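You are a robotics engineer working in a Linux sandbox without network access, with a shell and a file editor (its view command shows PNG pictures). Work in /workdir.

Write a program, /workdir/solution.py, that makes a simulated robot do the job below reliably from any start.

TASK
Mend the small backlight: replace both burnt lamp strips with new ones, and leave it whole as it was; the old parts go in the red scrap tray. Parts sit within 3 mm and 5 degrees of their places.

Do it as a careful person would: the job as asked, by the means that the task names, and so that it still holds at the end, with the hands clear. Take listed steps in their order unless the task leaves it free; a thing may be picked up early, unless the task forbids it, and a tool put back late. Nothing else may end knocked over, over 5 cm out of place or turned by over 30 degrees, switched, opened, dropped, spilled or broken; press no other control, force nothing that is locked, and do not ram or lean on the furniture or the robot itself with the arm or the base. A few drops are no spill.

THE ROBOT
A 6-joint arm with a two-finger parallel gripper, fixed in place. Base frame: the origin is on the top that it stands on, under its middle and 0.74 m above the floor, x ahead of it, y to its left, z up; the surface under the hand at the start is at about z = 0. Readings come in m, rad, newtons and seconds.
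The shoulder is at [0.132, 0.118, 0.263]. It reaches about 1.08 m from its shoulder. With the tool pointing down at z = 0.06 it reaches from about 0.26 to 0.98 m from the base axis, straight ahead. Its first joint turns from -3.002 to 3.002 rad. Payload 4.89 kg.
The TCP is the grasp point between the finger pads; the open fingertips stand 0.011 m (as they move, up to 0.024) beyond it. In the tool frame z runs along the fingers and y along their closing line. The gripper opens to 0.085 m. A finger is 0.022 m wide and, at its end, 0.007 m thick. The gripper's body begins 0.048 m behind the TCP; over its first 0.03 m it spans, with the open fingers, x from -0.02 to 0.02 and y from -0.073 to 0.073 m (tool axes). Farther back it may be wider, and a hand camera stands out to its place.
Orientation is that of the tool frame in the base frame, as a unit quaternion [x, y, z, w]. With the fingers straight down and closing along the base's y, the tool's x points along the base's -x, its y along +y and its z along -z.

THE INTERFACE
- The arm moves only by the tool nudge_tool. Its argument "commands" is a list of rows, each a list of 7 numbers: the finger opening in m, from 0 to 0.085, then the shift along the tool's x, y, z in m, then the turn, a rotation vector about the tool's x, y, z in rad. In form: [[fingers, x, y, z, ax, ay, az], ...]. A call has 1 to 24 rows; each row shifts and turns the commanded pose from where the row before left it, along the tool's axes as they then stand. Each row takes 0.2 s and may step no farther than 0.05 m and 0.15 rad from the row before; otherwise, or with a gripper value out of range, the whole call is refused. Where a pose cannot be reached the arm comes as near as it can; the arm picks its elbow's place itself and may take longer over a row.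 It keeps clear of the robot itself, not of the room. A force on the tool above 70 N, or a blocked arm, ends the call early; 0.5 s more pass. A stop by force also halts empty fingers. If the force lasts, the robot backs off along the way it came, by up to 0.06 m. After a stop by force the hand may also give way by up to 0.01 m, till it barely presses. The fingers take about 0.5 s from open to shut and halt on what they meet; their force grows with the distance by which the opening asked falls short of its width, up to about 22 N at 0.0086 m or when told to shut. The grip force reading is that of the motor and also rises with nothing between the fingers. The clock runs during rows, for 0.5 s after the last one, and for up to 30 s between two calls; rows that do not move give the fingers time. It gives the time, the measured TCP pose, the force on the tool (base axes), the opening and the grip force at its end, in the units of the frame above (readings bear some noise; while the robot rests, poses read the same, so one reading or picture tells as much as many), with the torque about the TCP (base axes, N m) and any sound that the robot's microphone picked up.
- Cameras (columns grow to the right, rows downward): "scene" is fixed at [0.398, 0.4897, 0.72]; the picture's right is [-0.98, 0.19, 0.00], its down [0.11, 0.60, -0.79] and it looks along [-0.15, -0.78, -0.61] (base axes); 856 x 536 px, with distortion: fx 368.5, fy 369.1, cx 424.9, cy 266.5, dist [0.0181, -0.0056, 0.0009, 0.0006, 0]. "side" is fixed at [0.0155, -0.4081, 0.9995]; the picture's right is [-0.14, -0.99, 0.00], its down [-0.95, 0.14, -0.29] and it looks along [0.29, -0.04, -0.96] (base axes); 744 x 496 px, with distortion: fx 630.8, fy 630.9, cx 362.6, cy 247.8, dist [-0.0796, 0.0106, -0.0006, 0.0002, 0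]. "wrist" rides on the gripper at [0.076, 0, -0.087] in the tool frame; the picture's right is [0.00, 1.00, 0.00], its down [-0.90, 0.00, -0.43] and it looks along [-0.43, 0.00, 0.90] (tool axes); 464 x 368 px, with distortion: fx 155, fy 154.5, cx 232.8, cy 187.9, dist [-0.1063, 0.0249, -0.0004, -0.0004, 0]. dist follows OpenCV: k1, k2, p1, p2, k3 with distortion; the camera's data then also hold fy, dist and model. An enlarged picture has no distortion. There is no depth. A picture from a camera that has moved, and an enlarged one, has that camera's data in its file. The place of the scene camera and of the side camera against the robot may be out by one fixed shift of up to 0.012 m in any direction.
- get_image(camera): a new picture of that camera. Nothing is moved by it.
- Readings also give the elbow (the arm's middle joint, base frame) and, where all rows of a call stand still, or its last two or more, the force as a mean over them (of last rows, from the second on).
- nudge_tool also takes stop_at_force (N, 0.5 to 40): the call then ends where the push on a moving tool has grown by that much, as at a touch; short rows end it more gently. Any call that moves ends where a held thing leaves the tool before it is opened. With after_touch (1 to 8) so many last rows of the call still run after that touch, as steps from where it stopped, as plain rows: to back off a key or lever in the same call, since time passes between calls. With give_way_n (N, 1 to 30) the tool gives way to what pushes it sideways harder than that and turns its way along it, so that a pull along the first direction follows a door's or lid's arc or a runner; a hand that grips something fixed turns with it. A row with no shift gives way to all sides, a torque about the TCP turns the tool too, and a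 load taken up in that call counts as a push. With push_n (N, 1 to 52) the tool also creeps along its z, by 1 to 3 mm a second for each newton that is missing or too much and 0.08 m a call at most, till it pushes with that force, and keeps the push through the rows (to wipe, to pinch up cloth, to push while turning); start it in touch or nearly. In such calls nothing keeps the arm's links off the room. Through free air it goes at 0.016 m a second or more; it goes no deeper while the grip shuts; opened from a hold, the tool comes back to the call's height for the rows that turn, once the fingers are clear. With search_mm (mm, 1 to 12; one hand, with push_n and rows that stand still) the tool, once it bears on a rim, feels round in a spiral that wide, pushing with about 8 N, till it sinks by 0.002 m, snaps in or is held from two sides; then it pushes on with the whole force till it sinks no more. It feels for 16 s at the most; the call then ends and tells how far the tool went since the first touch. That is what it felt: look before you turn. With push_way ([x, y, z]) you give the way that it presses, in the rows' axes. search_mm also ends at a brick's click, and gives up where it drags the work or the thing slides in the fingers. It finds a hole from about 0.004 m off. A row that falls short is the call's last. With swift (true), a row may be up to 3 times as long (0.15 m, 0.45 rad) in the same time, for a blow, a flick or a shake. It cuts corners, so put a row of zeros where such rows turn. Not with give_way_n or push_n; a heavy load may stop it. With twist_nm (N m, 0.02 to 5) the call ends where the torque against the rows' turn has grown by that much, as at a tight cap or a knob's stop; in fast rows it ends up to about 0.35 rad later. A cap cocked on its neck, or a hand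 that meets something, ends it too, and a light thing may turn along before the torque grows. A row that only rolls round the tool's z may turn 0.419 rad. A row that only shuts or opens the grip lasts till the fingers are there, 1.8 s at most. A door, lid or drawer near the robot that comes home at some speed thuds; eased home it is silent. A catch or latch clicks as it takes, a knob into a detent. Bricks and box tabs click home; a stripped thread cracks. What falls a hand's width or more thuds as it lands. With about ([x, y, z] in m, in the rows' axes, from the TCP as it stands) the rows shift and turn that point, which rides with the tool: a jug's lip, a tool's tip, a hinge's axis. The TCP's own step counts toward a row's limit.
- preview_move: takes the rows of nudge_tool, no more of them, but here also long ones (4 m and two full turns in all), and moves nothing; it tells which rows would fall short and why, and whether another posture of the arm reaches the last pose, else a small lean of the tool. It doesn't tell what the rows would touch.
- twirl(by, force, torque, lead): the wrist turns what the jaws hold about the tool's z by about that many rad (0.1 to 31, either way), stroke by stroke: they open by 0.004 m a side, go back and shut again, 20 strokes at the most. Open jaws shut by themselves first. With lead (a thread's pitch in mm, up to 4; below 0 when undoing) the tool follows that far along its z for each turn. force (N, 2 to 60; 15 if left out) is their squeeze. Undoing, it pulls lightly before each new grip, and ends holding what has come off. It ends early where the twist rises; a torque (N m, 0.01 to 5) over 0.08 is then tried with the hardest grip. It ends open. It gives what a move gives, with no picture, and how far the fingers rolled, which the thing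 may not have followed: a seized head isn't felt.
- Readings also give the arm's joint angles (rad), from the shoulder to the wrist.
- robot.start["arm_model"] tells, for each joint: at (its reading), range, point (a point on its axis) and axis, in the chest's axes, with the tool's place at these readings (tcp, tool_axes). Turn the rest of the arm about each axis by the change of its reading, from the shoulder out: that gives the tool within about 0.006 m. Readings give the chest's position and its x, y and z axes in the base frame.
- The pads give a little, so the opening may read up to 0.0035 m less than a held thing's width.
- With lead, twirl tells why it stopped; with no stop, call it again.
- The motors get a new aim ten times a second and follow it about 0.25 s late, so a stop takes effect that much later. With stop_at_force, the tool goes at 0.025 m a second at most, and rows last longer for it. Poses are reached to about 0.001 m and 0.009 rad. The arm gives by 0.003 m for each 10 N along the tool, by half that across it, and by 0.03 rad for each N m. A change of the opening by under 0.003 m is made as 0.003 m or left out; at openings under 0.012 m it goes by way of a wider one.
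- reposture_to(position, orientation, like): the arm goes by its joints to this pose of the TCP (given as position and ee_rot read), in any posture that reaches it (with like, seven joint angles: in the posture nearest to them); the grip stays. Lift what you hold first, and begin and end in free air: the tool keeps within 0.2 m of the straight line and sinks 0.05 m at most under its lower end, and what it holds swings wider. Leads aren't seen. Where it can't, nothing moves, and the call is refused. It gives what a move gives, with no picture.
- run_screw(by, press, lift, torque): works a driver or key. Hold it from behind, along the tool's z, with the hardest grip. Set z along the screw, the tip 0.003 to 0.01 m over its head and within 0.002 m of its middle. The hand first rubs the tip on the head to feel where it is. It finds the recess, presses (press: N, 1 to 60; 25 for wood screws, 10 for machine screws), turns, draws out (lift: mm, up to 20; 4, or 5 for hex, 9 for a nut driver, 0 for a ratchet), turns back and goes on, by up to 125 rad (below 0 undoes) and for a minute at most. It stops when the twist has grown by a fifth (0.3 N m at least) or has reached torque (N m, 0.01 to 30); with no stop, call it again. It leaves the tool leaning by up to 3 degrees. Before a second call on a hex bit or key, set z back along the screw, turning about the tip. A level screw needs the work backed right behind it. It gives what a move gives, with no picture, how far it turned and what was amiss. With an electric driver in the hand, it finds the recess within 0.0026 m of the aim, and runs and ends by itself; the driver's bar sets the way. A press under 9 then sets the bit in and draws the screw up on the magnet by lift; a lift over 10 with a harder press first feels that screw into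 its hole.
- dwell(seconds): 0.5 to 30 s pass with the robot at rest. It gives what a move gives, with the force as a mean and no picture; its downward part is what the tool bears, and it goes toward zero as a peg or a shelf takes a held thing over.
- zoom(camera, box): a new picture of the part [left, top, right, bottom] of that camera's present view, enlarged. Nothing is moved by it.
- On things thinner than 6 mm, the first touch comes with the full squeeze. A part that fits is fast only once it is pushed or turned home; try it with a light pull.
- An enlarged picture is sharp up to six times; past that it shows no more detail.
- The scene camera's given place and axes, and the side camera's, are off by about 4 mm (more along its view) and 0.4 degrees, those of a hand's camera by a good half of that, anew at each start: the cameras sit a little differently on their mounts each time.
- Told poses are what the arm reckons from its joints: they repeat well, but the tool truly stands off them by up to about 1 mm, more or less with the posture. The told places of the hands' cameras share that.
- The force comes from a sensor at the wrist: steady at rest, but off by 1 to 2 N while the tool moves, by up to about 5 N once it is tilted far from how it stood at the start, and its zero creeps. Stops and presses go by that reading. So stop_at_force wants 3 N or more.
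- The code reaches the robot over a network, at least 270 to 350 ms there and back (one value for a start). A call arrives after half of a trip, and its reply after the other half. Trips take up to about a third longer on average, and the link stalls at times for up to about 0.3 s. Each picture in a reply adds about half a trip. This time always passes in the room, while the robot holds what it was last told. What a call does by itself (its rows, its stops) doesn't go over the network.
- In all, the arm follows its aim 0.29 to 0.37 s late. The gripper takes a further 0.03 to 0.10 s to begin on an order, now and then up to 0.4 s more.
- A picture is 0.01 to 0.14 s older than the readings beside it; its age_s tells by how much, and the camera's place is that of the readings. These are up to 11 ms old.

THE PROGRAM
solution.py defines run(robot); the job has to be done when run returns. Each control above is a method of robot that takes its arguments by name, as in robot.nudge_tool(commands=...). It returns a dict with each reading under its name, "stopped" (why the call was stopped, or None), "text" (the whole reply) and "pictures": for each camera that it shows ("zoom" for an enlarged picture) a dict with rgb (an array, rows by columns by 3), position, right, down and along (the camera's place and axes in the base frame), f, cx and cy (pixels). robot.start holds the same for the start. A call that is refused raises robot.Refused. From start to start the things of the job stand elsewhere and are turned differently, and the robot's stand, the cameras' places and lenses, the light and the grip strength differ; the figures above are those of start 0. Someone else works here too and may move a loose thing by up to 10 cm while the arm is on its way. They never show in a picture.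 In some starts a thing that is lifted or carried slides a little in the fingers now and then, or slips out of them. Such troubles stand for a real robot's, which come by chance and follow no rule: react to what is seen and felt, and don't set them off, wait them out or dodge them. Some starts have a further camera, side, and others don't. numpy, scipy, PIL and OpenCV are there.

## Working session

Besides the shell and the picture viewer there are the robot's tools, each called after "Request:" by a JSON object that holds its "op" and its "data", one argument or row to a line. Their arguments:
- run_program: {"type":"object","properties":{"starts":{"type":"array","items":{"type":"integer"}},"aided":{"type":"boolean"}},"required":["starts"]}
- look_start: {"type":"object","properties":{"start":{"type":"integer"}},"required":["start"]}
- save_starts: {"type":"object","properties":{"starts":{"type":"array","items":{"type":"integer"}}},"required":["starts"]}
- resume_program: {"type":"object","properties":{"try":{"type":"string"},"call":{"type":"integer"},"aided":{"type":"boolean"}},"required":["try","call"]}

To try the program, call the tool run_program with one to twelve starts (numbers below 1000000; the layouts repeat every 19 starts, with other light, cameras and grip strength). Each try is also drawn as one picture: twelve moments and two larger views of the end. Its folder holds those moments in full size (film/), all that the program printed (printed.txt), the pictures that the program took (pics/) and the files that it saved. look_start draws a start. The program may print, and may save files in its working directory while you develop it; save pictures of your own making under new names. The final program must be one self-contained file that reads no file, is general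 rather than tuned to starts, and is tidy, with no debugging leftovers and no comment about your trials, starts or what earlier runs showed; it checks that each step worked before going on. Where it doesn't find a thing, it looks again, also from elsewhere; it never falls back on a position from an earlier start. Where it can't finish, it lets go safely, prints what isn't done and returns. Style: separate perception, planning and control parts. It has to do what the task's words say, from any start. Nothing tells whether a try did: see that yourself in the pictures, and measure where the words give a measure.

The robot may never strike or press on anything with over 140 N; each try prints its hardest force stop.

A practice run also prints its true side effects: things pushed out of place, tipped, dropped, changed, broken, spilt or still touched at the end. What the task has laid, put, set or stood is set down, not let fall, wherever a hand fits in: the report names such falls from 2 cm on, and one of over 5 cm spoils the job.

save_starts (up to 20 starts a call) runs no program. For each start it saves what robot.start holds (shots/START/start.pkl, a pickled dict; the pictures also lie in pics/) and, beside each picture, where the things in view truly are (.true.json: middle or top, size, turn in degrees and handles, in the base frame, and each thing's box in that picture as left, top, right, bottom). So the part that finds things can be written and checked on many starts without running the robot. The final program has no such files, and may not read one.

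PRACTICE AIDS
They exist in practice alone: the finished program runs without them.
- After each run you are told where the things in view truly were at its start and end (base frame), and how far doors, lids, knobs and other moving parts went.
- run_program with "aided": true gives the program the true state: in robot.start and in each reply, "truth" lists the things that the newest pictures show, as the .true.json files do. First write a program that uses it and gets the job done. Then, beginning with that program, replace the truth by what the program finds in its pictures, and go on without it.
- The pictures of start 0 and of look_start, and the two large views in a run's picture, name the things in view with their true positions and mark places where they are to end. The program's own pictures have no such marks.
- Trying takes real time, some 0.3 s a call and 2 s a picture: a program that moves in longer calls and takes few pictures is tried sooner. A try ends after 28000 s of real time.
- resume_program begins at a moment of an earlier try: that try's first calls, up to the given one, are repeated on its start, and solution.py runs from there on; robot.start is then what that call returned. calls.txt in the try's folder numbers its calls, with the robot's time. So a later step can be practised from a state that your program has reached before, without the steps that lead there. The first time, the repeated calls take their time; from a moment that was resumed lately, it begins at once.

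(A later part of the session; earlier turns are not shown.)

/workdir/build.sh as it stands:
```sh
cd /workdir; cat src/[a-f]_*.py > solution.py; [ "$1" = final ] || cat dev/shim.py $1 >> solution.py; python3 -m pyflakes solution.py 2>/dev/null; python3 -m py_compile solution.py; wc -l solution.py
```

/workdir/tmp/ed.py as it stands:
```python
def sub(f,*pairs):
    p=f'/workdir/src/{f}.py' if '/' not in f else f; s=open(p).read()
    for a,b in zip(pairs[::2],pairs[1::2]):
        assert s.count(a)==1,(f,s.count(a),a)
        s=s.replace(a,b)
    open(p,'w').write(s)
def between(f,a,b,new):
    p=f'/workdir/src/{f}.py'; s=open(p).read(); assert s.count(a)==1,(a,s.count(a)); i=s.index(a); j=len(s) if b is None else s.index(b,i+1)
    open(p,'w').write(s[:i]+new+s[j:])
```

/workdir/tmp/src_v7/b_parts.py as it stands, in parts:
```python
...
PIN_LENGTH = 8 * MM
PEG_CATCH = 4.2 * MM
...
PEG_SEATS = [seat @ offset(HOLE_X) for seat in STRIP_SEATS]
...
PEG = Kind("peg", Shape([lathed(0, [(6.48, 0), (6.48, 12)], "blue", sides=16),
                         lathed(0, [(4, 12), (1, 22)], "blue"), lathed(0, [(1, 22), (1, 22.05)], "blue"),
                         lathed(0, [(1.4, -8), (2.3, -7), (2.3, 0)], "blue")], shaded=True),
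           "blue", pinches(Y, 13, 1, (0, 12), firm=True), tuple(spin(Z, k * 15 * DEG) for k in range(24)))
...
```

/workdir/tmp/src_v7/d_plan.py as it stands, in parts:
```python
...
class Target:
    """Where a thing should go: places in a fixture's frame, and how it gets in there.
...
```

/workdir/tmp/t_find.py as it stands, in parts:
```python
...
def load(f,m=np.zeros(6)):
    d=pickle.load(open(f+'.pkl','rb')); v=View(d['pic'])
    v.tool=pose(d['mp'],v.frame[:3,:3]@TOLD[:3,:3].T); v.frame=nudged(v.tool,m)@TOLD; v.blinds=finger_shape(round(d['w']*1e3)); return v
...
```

```bash
cd /workdir && cat > tmp/pegyaw.py <<'E'
import sys, glob, pickle, numpy as np
for r in sys.argv[1:]:
    out=[]
    for f in sorted(glob.glob(f'runs/{r}/fit*.pkl')):
        d=pickle.load(open(f,'rb'))
        if d['name']!='peg': continue
        F=d['frame']; c=F[:3,3]+F[:3,2]*.007
        t=[x for x in d['truth'] if 'peg' in x['name'] and 'centre' in x]
        if not t: continue
        x=min(t,key=lambda x:np.linalg.norm(np.array(x['centre'])-c))
        key=[k for k in x if 'turn' in k or 'yaw' in k][0]
        out.append((np.degrees(np.arctan2(F[1,0],F[0,0])), x[key], c[2]))
    print(r, ' '.join(f'{((t-e+45)%90-45):+.0f}@{z*1e3:.0f}' for e,t,z in out))
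E
python3 tmp/pegyaw.py 026_start403 026_start410 026_start413 026_start422 020_start193 020_start196 020_start199 020_start201 020_start202 020_start204 020_start207 020_start210 020_start213
```

```text
026_start403 -0@30 -0@71 -2@27 -2@27 -4@71 -4@29 -0@30 -1@71 -0@27 -0@27 -0@72 -0@29
026_start410 -0@30 +0@73 -1@27 -1@27 -1@71 -1@29 -1@28 -0@30 -0@29 -0@72 -0@27 -0@28 -0@74 -0@29
026_start413 +0@31 -0@71 +0@28 +0@27 +1@72 +2@29 +0@31 +23@73 +23@27 +23@27 +22@72 +22@30
026_start422 +0@30 +0@72 +0@27 +0@27 +1@72 +2@29 +0@30 +1@71 +1@27 +1@27 +2@73 +1@29
020_start193 -0@30 -0@72 -0@28 -0@28 +0@73 +2@30 -0@30 +1@71 -0@28 -0@28 -0@71 -0@30
020_start196 -0@30 +0@71 -0@27 -0@27 -2@73 -3@29 -0@30 +0@72 -0@27 -0@27 -0@72 +1@29
020_start199 +0@30 +1@71 +0@27 +0@27 +1@71 +2@30 +3@30 +3@30 +3@72 +6@29 +0@30 +0@71 +0@27 +0@27 -1@71 +1@29
020_start201 +0@30 -0@72 +0@27 +0@27 +6@71 +6@29 +0@30 +1@73 +0@27 +0@27 +6@72 +6@29
020_start202 -0@30 -0@71 -0@70 -0@27 -0@27 -0@73 -0@30 -0@30 -0@71 -0@27 -0@27 -0@73 -1@30
020_start204 +0@30 +0@72 +0@27 +0@27 -0@72 +5@29 +0@30 +0@73 -1@27 -0@27 -0@72 -1@29
020_start207 -0@30 -25@72 -25@27 -25@27 -25@72 -25@30 -0@31 +1@73 +0@27 +0@27 +0@74 +2@72 +5@29
020_start210 -0@31 -0@72 +0@28 +1@27 +1@72 +12@30 +12@35 +12@35 +14@74 +13@30 -0@31 +0@72 -0@28 -0@27 -0@72 +0@30
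020_start213 +0@30 +0@71 -0@27 -0@27 -0@73 -0@29 +0@30 -0@72 +0@27 -0@27 +1@72 +0@29
```

View /workdir/runs/027_start511/film.png

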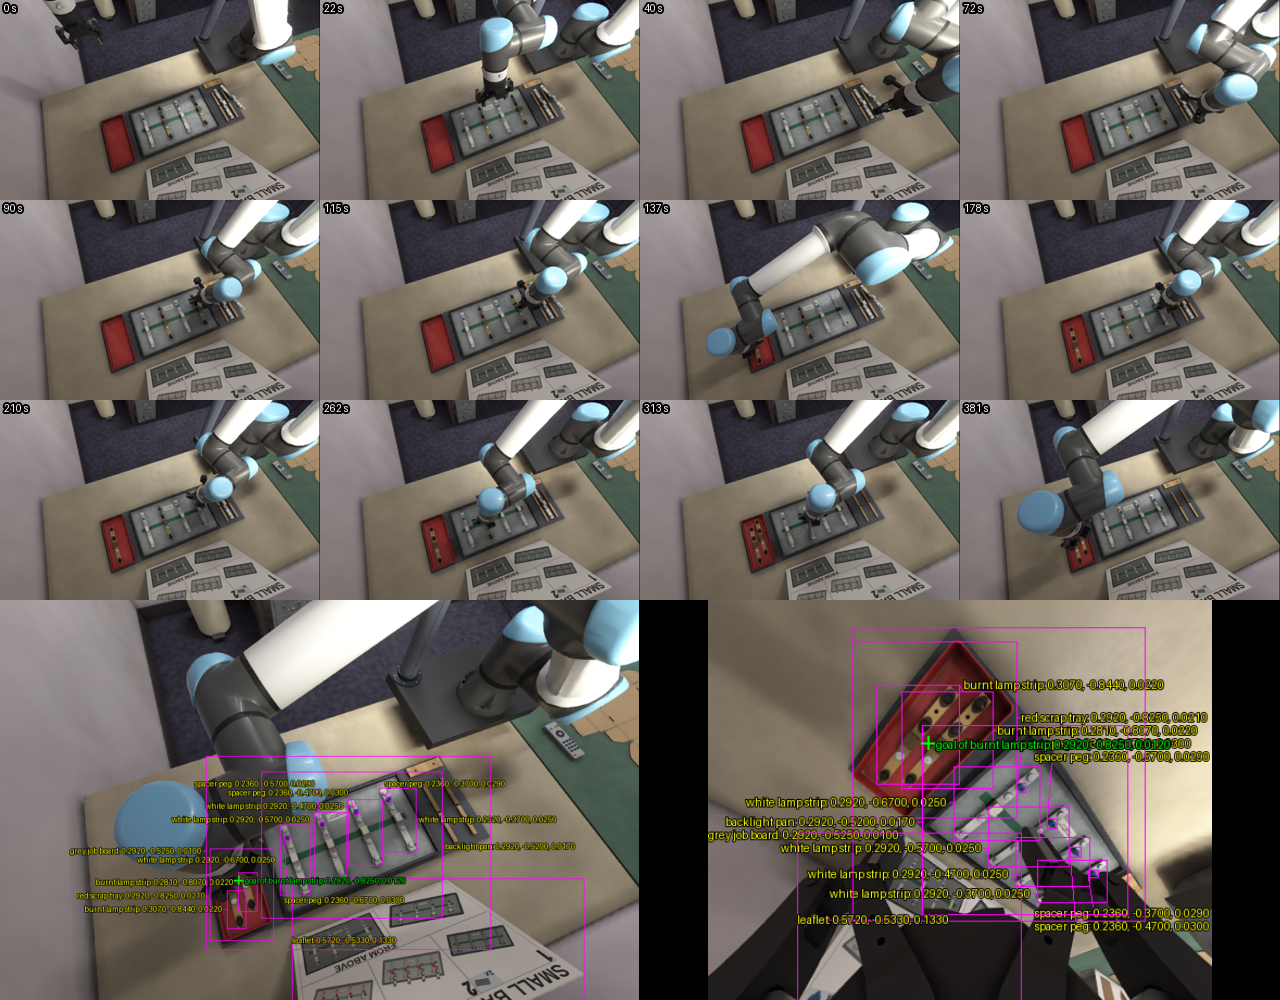

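```bash
cd /workdir && python3 - <<'E'
import sys; sys.path.insert(0,'tmp')
from ed import sub
sub('d_plan',
'''        places = [PEG_SEATS[slot] @ twin for twin in PEG.twins]
        return Target(self.pan, places, depth=PIN_LENGTH, catch=PEG_CATCH, snaps=True)
''','''        """A round peg fits at any turn; the one it had before is preferred."""
        places = [PEG_SEATS[slot] @ twin for twin in PEG.twins]
        costs = [0] + [0.6] * (len(places) - 1)
        return Target(self.pan, places, costs, depth=PIN_LENGTH, catch=PEG_CATCH, snaps=True)
''')
E
sh build.sh final
```

```text
1843 solution.py
```

Request:
{"op": "run_program", "data": {
  "starts": [607,608,609,610,611,612,613,614,615,616],
  "aided": false
}}

```text
start 607: the program ran to its end; ended at 360 s after 224 calls; force stops 0; side effects: none; picture: runs/028_start607/film.png
truly, at the start (base frame, m): white lamp strip middle [0.317, -0.19, 0.022], turned -90.0 degrees; spacer peg middle [0.236, -0.37, 0.03], turned -90.0 degrees; white lamp strip middle [0.292, -0.47, 0.025], turned -90.0 degrees; spacer peg middle [0.236, -0.47, 0.03], turned -90.0 degrees; white lamp strip middle [0.317, -0.25, 0.022], turned -90.0 degrees; spacer peg middle [0.236, -0.57, 0.03], turned -90.0 degrees; white lamp strip middle [0.292, -0.67, 0.025], turned -90.0 degrees; spacer peg middle [0.236, -0.67, 0.03], turned -90.0 degrees; burnt lamp strip middle [0.292, -0.37, 0.025], turned -90.0 degrees; burnt lamp strip middle [0.292, -0.57, 0.025], turned -90.0 degrees; scrap tray top [0.292, -0.825, 0.012], turned -90.0 degrees; leaflet middle [0.554, -0.612, 0.133], turned -93.0 degrees; backlight pan middle [0.292, -0.52, 0.017], turned -90.0 degrees; grey job board middle [0.292, -0.525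, 0.01], turned -90.0 degrees
truly, at the end (base frame, m): white lamp strip middle [0.292, -0.57, 0.025], turned -90.0 degrees; spacer peg middle [0.236, -0.37, 0.029], turned -91.0 degrees; white lamp strip middle [0.292, -0.47, 0.025], turned -90.0 degrees; spacer peg middle [0.236, -0.47, 0.03], turned -90.0 degrees; white lamp strip middle [0.292, -0.37, 0.025], turned -90.0 degrees; spacer peg middle [0.236, -0.57, 0.029], turned -91.0 degrees; white lamp strip middle [0.292, -0.67, 0.025], turned -90.0 degrees; spacer peg middle [0.236, -0.67, 0.03], turned -90.0 degrees; burnt lamp strip middle [0.307, -0.843, 0.022], turned -90.0 degrees; burnt lamp strip middle [0.28, -0.807, 0.022], turned -90.0 degrees; scrap tray top [0.292, -0.825, 0.012], turned -90.0 degrees; red scrap tray middle [0.292, -0.825, 0.021], turned -90.0 degrees; backlight pan middle [0.292, -0.52, 0.017], turned -90.0 degrees; grey job board middle [0.292, -0.525, 0.01], turned -90.0 degrees; leaflet middle [0.554, -0.612, 0.133], turned -93.0 degrees
The backlight is mended.

start 608: the program ran to its end; ended at 370 s after 226 calls; force stops 0; side effects: none; picture: runs/028_start608/film.png
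truly, at the start (base frame, m): white lamp strip middle [0.401, -0.163, 0.018], turned 55.0 degrees; spacer peg middle [0.236, -0.37, 0.03], turned -90.0 degrees; white lamp strip middle [0.292, -0.47, 0.025], turned -90.0 degrees; spacer peg middle [0.236, -0.47, 0.03], turned -90.0 degrees; white lamp strip middle [0.317, -0.25, 0.022], turned -90.0 degrees; spacer peg middle [0.236, -0.57, 0.03], turned -90.0 degrees; white lamp strip middle [0.292, -0.67, 0.025], turned -90.0 degrees; spacer peg middle [0.236, -0.67, 0.03], turned -90.0 degrees; burnt lamp strip middle [0.292, -0.37, 0.025], turned -90.0 degrees; burnt lamp strip middle [0.292, -0.57, 0.025], turned -90.0 degrees; scrap tray top [0.292, -0.825, 0.012], turned -90.0 degrees; backlight pan middle [0.292, -0.52, 0.017], turned -90.0 degrees; grey job board middle [0.292, -0.525, 0.01], turned -90.0 degrees; leaflet middle [0.555, -0.575, 0.133], turned -90.0 degrees
truly, at the end (base frame, m): white lamp strip middle [0.292, -0.37, 0.025], turned -90.0 degrees; spacer peg middle [0.236, -0.37, 0.029], turned -84.0 degrees; white lamp strip middle [0.292, -0.47, 0.025], turned -90.0 degrees; spacer peg middle [0.236, -0.47, 0.03], turned -90.0 degrees; white lamp strip middle [0.292, -0.57, 0.025], turned -90.0 degrees; spacer peg middle [0.236, -0.57, 0.029], turned -86.0 degrees; white lamp strip middle [0.292, -0.67, 0.025], turned -90.0 degrees; spacer peg middle [0.236, -0.67, 0.03], turned -90.0 degrees; burnt lamp strip middle [0.304, -0.843, 0.022], turned -90.0 degrees; burnt lamp strip middle [0.28, -0.808, 0.022], turned -90.0 degrees; scrap tray top [0.292, -0.825, 0.012], turned -90.0 degrees; red scrap tray middle [0.292, -0.825, 0.021], turned -90.0 degrees; backlight pan middle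 [0.292, -0.52, 0.017], turned -90.0 degrees; grey job board middle [0.292, -0.525, 0.01], turned -90.0 degrees; leaflet middle [0.555, -0.575, 0.133], turned -90.0 degrees
The backlight is mended.

start 609: the program ran to its end; ended at 660 s after 551 calls; force stops 0; side effects: none; picture: runs/028_start609/film.png
truly, at the start (base frame, m): white lamp strip middle [0.292, -0.125, 0.01], turned 104.0 degrees; spacer peg middle [0.136, -0.37, 0.03], turned -90.0 degrees; white lamp strip middle [0.192, -0.47, 0.025], turned -90.0 degrees; spacer peg middle [0.136, -0.47, 0.03], turned -90.0 degrees; white lamp strip middle [0.217, -0.25, 0.022], turned -90.0 degrees; spacer peg middle [0.136, -0.57, 0.03], turned -90.0 degrees; white lamp strip middle [0.192, -0.67, 0.025], turned -90.0 degrees; spacer peg middle [0.136, -0.67, 0.03], turned -90.0 degrees; burnt lamp strip middle [0.192, -0.37, 0.025], turned -90.0 degrees; burnt lamp strip middle [0.192, -0.57, 0.025], turned -90.0 degrees; scrap tray top [0.192, -0.825, 0.012], turned -90.0 degrees; leaflet middle [0.481, -0.583, 0.133], turned -89.0 degrees; backlight pan middle [0.192, -0.52, 0.017], turned -90.0 degrees
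truly, at the end (base frame, m): white lamp strip middle [0.192, -0.57, 0.025], turned -90.0 degrees; spacer peg middle [0.136, -0.37, 0.029], turned -90.0 degrees; white lamp strip middle [0.192, -0.47, 0.025], turned -90.0 degrees; spacer peg middle [0.136, -0.47, 0.03], turned -90.0 degrees; white lamp strip middle [0.192, -0.37, 0.025], turned -90.0 degrees; spacer peg middle [0.136, -0.57, 0.029], turned -95.0 degrees; white lamp strip middle [0.192, -0.67, 0.025], turned -90.0 degrees; spacer peg middle [0.136, -0.67, 0.03], turned -90.0 degrees; burnt lamp strip middle [0.208, -0.844, 0.022], turned -90.0 degrees; burnt lamp strip middle [0.181, -0.808, 0.022], turned -90.0 degrees; scrap tray top [0.192, -0.825, 0.012], turned -90.0 degrees; red scrap tray middle [0.192, -0.825, 0.021], turned -90.0 degrees; backlight pan middle [0.192, -0.52, 0.017], turned -90.0 degrees; grey job board middle [0.192, -0.525, 0.01], turned -90.0 degrees; leaflet middle [0.481, -0.583, 0.133], turned -89.0 degrees
The backlight is mended.

start 610: the program ran to its end; ended at 368 s after 226 calls; force stops 0; side effects: none; picture: runs/028_start610/film.png
truly, at the start (base frame, m): white lamp strip middle [0.317, -0.19, 0.022], turned -90.0 degrees; spacer peg middle [0.236, -0.37, 0.03], turned -90.0 degrees; white lamp strip middle [0.292, -0.47, 0.025], turned -90.0 degrees; spacer peg middle [0.236, -0.47, 0.03], turned -90.0 degrees; white lamp strip middle [0.317, -0.25, 0.022], turned -90.0 degrees; spacer peg middle [0.236, -0.57, 0.03], turned -90.0 degrees; white lamp strip middle [0.292, -0.67, 0.025], turned -90.0 degrees; spacer peg middle [0.236, -0.67, 0.03], turned -90.0 degrees; burnt lamp strip middle [0.292, -0.37, 0.025], turned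 -90.0 degrees; burnt lamp strip middle [0.292, -0.57, 0.025], turned -90.0 degrees; scrap tray top [0.292, -0.825, 0.012], turned -90.0 degrees; backlight pan middle [0.292, -0.52, 0.017], turned -90.0 degrees; grey job board middle [0.292, -0.525, 0.01], turned -90.0 degrees; leaflet middle [0.551, -0.494, 0.133], turned -91.0 degrees
truly, at the end (base frame, m): white lamp strip middle [0.292, -0.57, 0.025], turned -90.0 degrees; spacer peg middle [0.236, -0.369, 0.03], turned -112.0 degrees; white lamp strip middle [0.292, -0.47, 0.025], turned -90.0 degrees; spacer peg middle [0.236, -0.47, 0.03], turned -90.0 degrees; white lamp strip middle [0.292, -0.37, 0.025], turned -90.0 degrees; spacer peg middle [0.237, -0.57, 0.03], turned -87.0 degrees; white lamp strip middle [0.292, -0.67, 0.025], turned -90.0 degrees; spacer peg middle [0.236, -0.67, 0.03], turned -90.0 degrees; burnt lamp strip middle [0.305, -0.844, 0.022], turned -90.0 degrees; burnt lamp strip middle [0.279, -0.808, 0.022], turned -90.0 degrees; scrap tray top [0.292, -0.825, 0.012], turned -90.0 degrees; red scrap tray middle [0.292, -0.825, 0.021], turned -90.0 degrees; backlight pan middle [0.292, -0.52, 0.017], turned -90.0 degrees; grey job board middle [0.292, -0.525, 0.01], turned -90.0 degrees; leaflet middle [0.551, -0.494, 0.133], turned -91.0 degrees
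The backlight is mended.

start 611: the program ran to its end; ended at 357 s after 224 calls; force stops 0; side effects: none; picture: runs/028_start611/film.png
truly, at the start (base frame, m): white lamp strip middle [0.288, 0.161, 0.022], turned -45.0 degrees; spacer peg middle [0.358, -0.024, 0.03], turned -45.0 degrees; white lamp strip middle [0.468, -0.055, 0.025], turned -45.0 degrees; spacer peg middle [0.429, -0.095, 0.03], turned -45.0 degrees; white lamp strip middle [0.33, 0.118, 0.022], turned -45.0 degrees; spacer peg middle [0.499, -0.165, 0.03], turned -45.0 degrees; white lamp strip middle [0.61, -0.197, 0.025], turned -45.0 degrees; spacer peg middle [0.57, -0.236, 0.03], turned -45.0 degrees; burnt lamp strip middle [0.397, 0.016, 0.025], turned -45.0 degrees; burnt lamp strip middle [0.539, -0.126, 0.025], turned -45.0 degrees; scrap tray top [0.719, -0.306, 0.012], turned -45.0 degrees; leaflet middle [0.687, 0.133, 0.133], turned -46.0 degrees; backlight pan middle [0.503, -0.091, 0.017], turned -45.0 degrees; grey job board middle [0.507, -0.094, 0.01], turned -45.0 degrees
truly, at the end (base frame, m): white lamp strip middle [0.539, -0.126, 0.025], turned -45.0 degrees; spacer peg middle [0.358, -0.024, 0.029], turned -46.0 degrees; white lamp strip middle [0.468, -0.055, 0.025], turned -45.0 degrees; spacer peg middle [0.429, -0.095, 0.03], turned -45.0 degrees; white lamp strip middle [0.397, 0.016, 0.025], turned -45.0 degrees; spacer peg middle [0.499, -0.165, 0.029], turned -44.0 degrees; white lamp strip middle [0.61, -0.197, 0.025], turned -45.0 degrees; spacer peg middle [0.57, -0.236, 0.03], turned -45.0 degrees; burnt lamp strip middle [0.742, -0.31, 0.022], turned -45.0 degrees; burnt lamp strip middle [0.698, -0.303, 0.022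], turned -45.0 degrees; scrap tray top [0.719, -0.306, 0.012], turned -45.0 degrees; red scrap tray middle [0.719, -0.306, 0.021], turned -45.0 degrees; backlight pan middle [0.503, -0.09, 0.017], turned -45.0 degrees; grey job board middle [0.507, -0.094, 0.01], turned -45.0 degrees
The backlight is mended.

start 612: the program ran to its end; ended at 379 s after 229 calls; force stops 0; side effects: none; picture: runs/028_start612/film.png
truly, at the start (base frame, m): white lamp strip middle [0.856, -0.319, 0.015], turned 130.0 degrees; spacer peg middle [0.63, -0.236, 0.03], turned 180.0 degrees; white lamp strip middle [0.53, -0.292, 0.025], turned 180.0 degrees; spacer peg middle [0.53, -0.236, 0.03], turned 180.0 degrees; white lamp strip middle [0.75, -0.317, 0.022], turned 180.0 degrees; spacer peg middle [0.43, -0.236, 0.03], turned 180.0 degrees; white lamp strip middle [0.33, -0.292, 0.025], turned 180.0 degrees; spacer peg middle [0.33, -0.236, 0.03], turned 180.0 degrees; burnt lamp strip middle [0.63, -0.292, 0.025], turned 180.0 degrees; burnt lamp strip middle [0.43, -0.292, 0.025], turned 180.0 degrees; scrap tray top [0.175, -0.292, 0.012], turned 180.0 degrees
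truly, at the end (base frame, m): white lamp strip middle [0.43, -0.292, 0.025], turned 180.0 degrees; spacer peg middle [0.63, -0.236, 0.029], turned -178.0 degrees; white lamp strip middle [0.53, -0.292, 0.025], turned 180.0 degrees; spacer peg middle [0.53, -0.236, 0.03], turned 180.0 degrees; white lamp strip middle [0.63, -0.292, 0.025], turned 180.0 degrees; spacer peg middle [0.43, -0.236, 0.029], turned 179.0 degrees; white lamp strip middle [0.33, -0.292, 0.025], turned 180.0 degrees; spacer peg middle [0.33, -0.236, 0.03], turned 180.0 degrees; burnt lamp strip middle [0.192, -0.307, 0.022], turned 180.0 degrees; burnt lamp strip middle [0.164, -0.306, 0.022], turned -180.0 degrees; scrap tray top [0.175, -0.292, 0.012], turned 180.0 degrees; red scrap tray middle [0.175, -0.292, 0.021], turned 180.0 degrees; backlight pan middle [0.48, -0.292, 0.017], turned 180.0 degrees; grey job board middle [0.475, -0.292, 0.01], turned 180.0 degrees; leaflet middle [0.404, -0.576, 0.133], turned 178.0 degrees
The backlight is mended.

start 613: the program ran to its end; ended at 376 s after 227 calls; force stops 0; side effects: none; picture: runs/028_start613/film.png
truly, at the start (base frame, m): white lamp strip middle [0.344, -0.108, 0.018], turned 92.0 degrees; spacer peg middle [0.236, -0.32, 0.03], turned -90.0 degrees; white lamp strip middle [0.292, -0.42, 0.025], turned -90.0 degrees; spacer peg middle [0.236, -0.42, 0.03], turned -90.0 degrees; white lamp strip middle [0.317, -0.2, 0.022], turned -90.0 degrees; spacer peg middle [0.236, -0.52, 0.03], turned -90.0 degrees; white lamp strip middle [0.292, -0.62, 0.025], turned -90.0 degrees; spacer peg middle [0.236, -0.62, 0.03], turned -90.0 degrees; burnt lamp strip middle [0.292, -0.32, 0.025], turned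 -90.0 degrees; burnt lamp strip middle [0.292, -0.52, 0.025], turned -90.0 degrees; scrap tray top [0.292, -0.775, 0.012], turned -90.0 degrees; backlight pan middle [0.292, -0.47, 0.017], turned -90.0 degrees; grey job board middle [0.292, -0.475, 0.01], turned -90.0 degrees
truly, at the end (base frame, m): white lamp strip middle [0.292, -0.52, 0.025], turned -90.0 degrees; spacer peg middle [0.236, -0.32, 0.029], turned -92.0 degrees; white lamp strip middle [0.292, -0.42, 0.025], turned -90.0 degrees; spacer peg middle [0.236, -0.42, 0.03], turned -90.0 degrees; white lamp strip middle [0.292, -0.32, 0.025], turned -90.0 degrees; spacer peg middle [0.236, -0.52, 0.029], turned -75.0 degrees; white lamp strip middle [0.292, -0.62, 0.025], turned -90.0 degrees; spacer peg middle [0.236, -0.62, 0.03], turned -90.0 degrees; burnt lamp strip middle [0.306, -0.793, 0.022], turned -90.0 degrees; burnt lamp strip middle [0.281, -0.757, 0.022], turned -90.0 degrees; scrap tray top [0.292, -0.775, 0.012], turned -90.0 degrees; red scrap tray middle [0.292, -0.775, 0.021], turned -90.0 degrees; backlight pan middle [0.292, -0.47, 0.017], turned -90.0 degrees; grey job board middle [0.292, -0.475, 0.01], turned -90.0 degrees; leaflet middle [0.57, -0.48, 0.133], turned -92.0 degrees
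The backlight is mended.

start 614: the program ran to its end; ended at 451 s after 257 calls; force stops 0; side effects: none; picture: runs/028_start614/film.png
truly, at the start (base frame, m): white lamp strip middle [0.338, -0.144, 0.015], turned 142.0 degrees; spacer peg middle [0.236, -0.37, 0.03], turned -90.0 degrees; white lamp strip middle [0.292, -0.47, 0.025], turned -90.0 degrees; spacer peg middle [0.236, -0.47, 0.03], turned -90.0 degrees; white lamp strip middle [0.395, -0.277, 0.017], turned -107.0 degrees; spacer peg middle [0.236, -0.57, 0.03], turned -90.0 degrees; white lamp strip middle [0.292, -0.67, 0.025], turned -90.0 degrees; spacer peg middle [0.236, -0.67, 0.03], turned -90.0 degrees; burnt lamp strip middle [0.292, -0.37, 0.025], turned -90.0 degrees; burnt lamp strip middle [0.292, -0.57, 0.025], turned -90.0 degrees; scrap tray top [0.292, -0.825, 0.012], turned -90.0 degrees; backlight pan middle [0.292, -0.52, 0.017], turned -90.0 degrees
truly, at the end (base frame, m): white lamp strip middle [0.292, -0.37, 0.025], turned -90.0 degrees; spacer peg middle [0.236, -0.37, 0.03], turned -82.0 degrees; white lamp strip middle [0.292, -0.47, 0.025], turned -90.0 degrees; spacer peg middle [0.236, -0.47, 0.03], turned -90.0 degrees; white lamp strip middle [0.292, -0.57, 0.025], turned -90.0 degrees; spacer peg middle [0.236, -0.57, 0.03], turned -86.0 degrees; white lamp strip middle [0.292, -0.67, 0.025], turned -90.0 degrees; spacer peg middle [0.236, -0.67, 0.03], turned -90.0 degrees; burnt lamp strip middle [0.305, -0.844, 0.022], turned -90.0 degrees; burnt lamp strip middle [0.279, -0.808, 0.022], turned -90.0 degrees; scrap tray top [0.292, -0.825, 0.012], turned -90.0 degrees; red scrap tray middle [0.292, -0.825, 0.021],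 turned -90.0 degrees; backlight pan middle [0.292, -0.52, 0.017], turned -90.0 degrees; grey job board middle [0.292, -0.525, 0.01], turned -90.0 degrees; leaflet middle [0.565, -0.563, 0.133], turned -91.0 degrees
The backlight is mended.

start 615: the program ran to its end; ended at 358 s after 224 calls; force stops 0; side effects: none; picture: runs/028_start615/film.png
truly, at the start (base frame, m): white lamp strip middle [0.317, -0.14, 0.022], turned -90.0 degrees; spacer peg middle [0.236, -0.32, 0.03], turned -90.0 degrees; white lamp strip middle [0.292, -0.42, 0.025], turned -90.0 degrees; spacer peg middle [0.236, -0.42, 0.03], turned -90.0 degrees; white lamp strip middle [0.317, -0.2, 0.022], turned -90.0 degrees; spacer peg middle [0.236, -0.52, 0.03], turned -90.0 degrees; white lamp strip middle [0.292, -0.62, 0.025], turned -90.0 degrees; spacer peg middle [0.236, -0.62, 0.03], turned -90.0 degrees; burnt lamp strip middle [0.292, -0.32, 0.025], turned -90.0 degrees; burnt lamp strip middle [0.292, -0.52, 0.025], turned -90.0 degrees; scrap tray top [0.292, -0.775, 0.012], turned -90.0 degrees; backlight pan middle [0.292, -0.47, 0.017], turned -90.0 degrees; grey job board middle [0.292, -0.475, 0.01], turned -90.0 degrees; red scrap tray middle [0.292, -0.775, 0.021], turned -90.0 degrees
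truly, at the end (base frame, m): white lamp strip middle [0.292, -0.52, 0.025], turned -90.0 degrees; spacer peg middle [0.236, -0.32, 0.029], turned -66.0 degrees; white lamp strip middle [0.292, -0.42, 0.025], turned -90.0 degrees; spacer peg middle [0.236, -0.42, 0.03], turned -90.0 degrees; white lamp strip middle [0.292, -0.32, 0.025], turned -90.0 degrees; spacer peg middle [0.236, -0.52, 0.029], turned -87.0 degrees; white lamp strip middle [0.292, -0.62, 0.025], turned -90.0 degrees; spacer peg middle [0.236, -0.62, 0.03], turned -90.0 degrees; burnt lamp strip middle [0.305, -0.794, 0.022], turned -90.0 degrees; burnt lamp strip middle [0.279, -0.757, 0.022], turned -90.0 degrees; scrap tray top [0.292, -0.775, 0.012], turned -90.0 degrees; red scrap tray middle [0.292, -0.775, 0.021], turned -90.0 degrees; backlight pan middle [0.292, -0.47, 0.017], turned -90.0 degrees; grey job board middle [0.292, -0.475, 0.01], turned -90.0 degrees; leaflet middle [0.57, -0.443, 0.133], turned -86.0 degrees
The backlight is mended.

start 616: the program ran to its end; ended at 370 s after 232 calls; force stops 0; side effects: none; picture: runs/028_start616/film.png
truly, at the start (base frame, m): white lamp strip middle [0.862, -0.315, 0.01], turned -163.0 degrees; spacer peg middle [0.63, -0.236, 0.03], turned -180.0 degrees; white lamp strip middle [0.53, -0.292, 0.025], turned -180.0 degrees; spacer peg middle [0.53, -0.236, 0.03], turned -180.0 degrees; white lamp strip middle [0.75, -0.317, 0.022], turned -180.0 degrees; spacer peg middle [0.43, -0.236, 0.03], turned -180.0 degrees; white lamp strip middle [0.33, -0.292, 0.025], turned -180.0 degrees; spacer peg middle [0.33, -0.236, 0.03], turned -180.0 degrees; burnt lamp strip middle [0.63, -0.292, 0.025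], turned -180.0 degrees; burnt lamp strip middle [0.43, -0.292, 0.025], turned -180.0 degrees; scrap tray top [0.175, -0.292, 0.012], turned -180.0 degrees; backlight pan middle [0.48, -0.292, 0.017], turned -180.0 degrees; grey job board middle [0.475, -0.292, 0.01], turned -180.0 degrees
truly, at the end (base frame, m): white lamp strip middle [0.63, -0.292, 0.025], turned 180.0 degrees; spacer peg middle [0.63, -0.236, 0.029], turned 179.0 degrees; white lamp strip middle [0.53, -0.292, 0.025], turned 180.0 degrees; spacer peg middle [0.53, -0.236, 0.03], turned 180.0 degrees; white lamp strip middle [0.43, -0.292, 0.025], turned -180.0 degrees; spacer peg middle [0.43, -0.236, 0.029], turned 175.0 degrees; white lamp strip middle [0.33, -0.292, 0.025], turned 180.0 degrees; spacer peg middle [0.33, -0.236, 0.03], turned 180.0 degrees; burnt lamp strip middle [0.193, -0.308, 0.022], turned 180.0 degrees; burnt lamp strip middle [0.165, -0.305, 0.021], turned -180.0 degrees; scrap tray top [0.175, -0.292, 0.012], turned -180.0 degrees; red scrap tray middle [0.175, -0.292, 0.021], turned -180.0 degrees; backlight pan middle [0.48, -0.292, 0.017], turned 180.0 degrees; grey job board middle [0.475, -0.292, 0.01], turned -180.0 degrees; leaflet middle [0.514, -0.554, 0.133], turned 176.0 degrees
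The backlight is mended.
```

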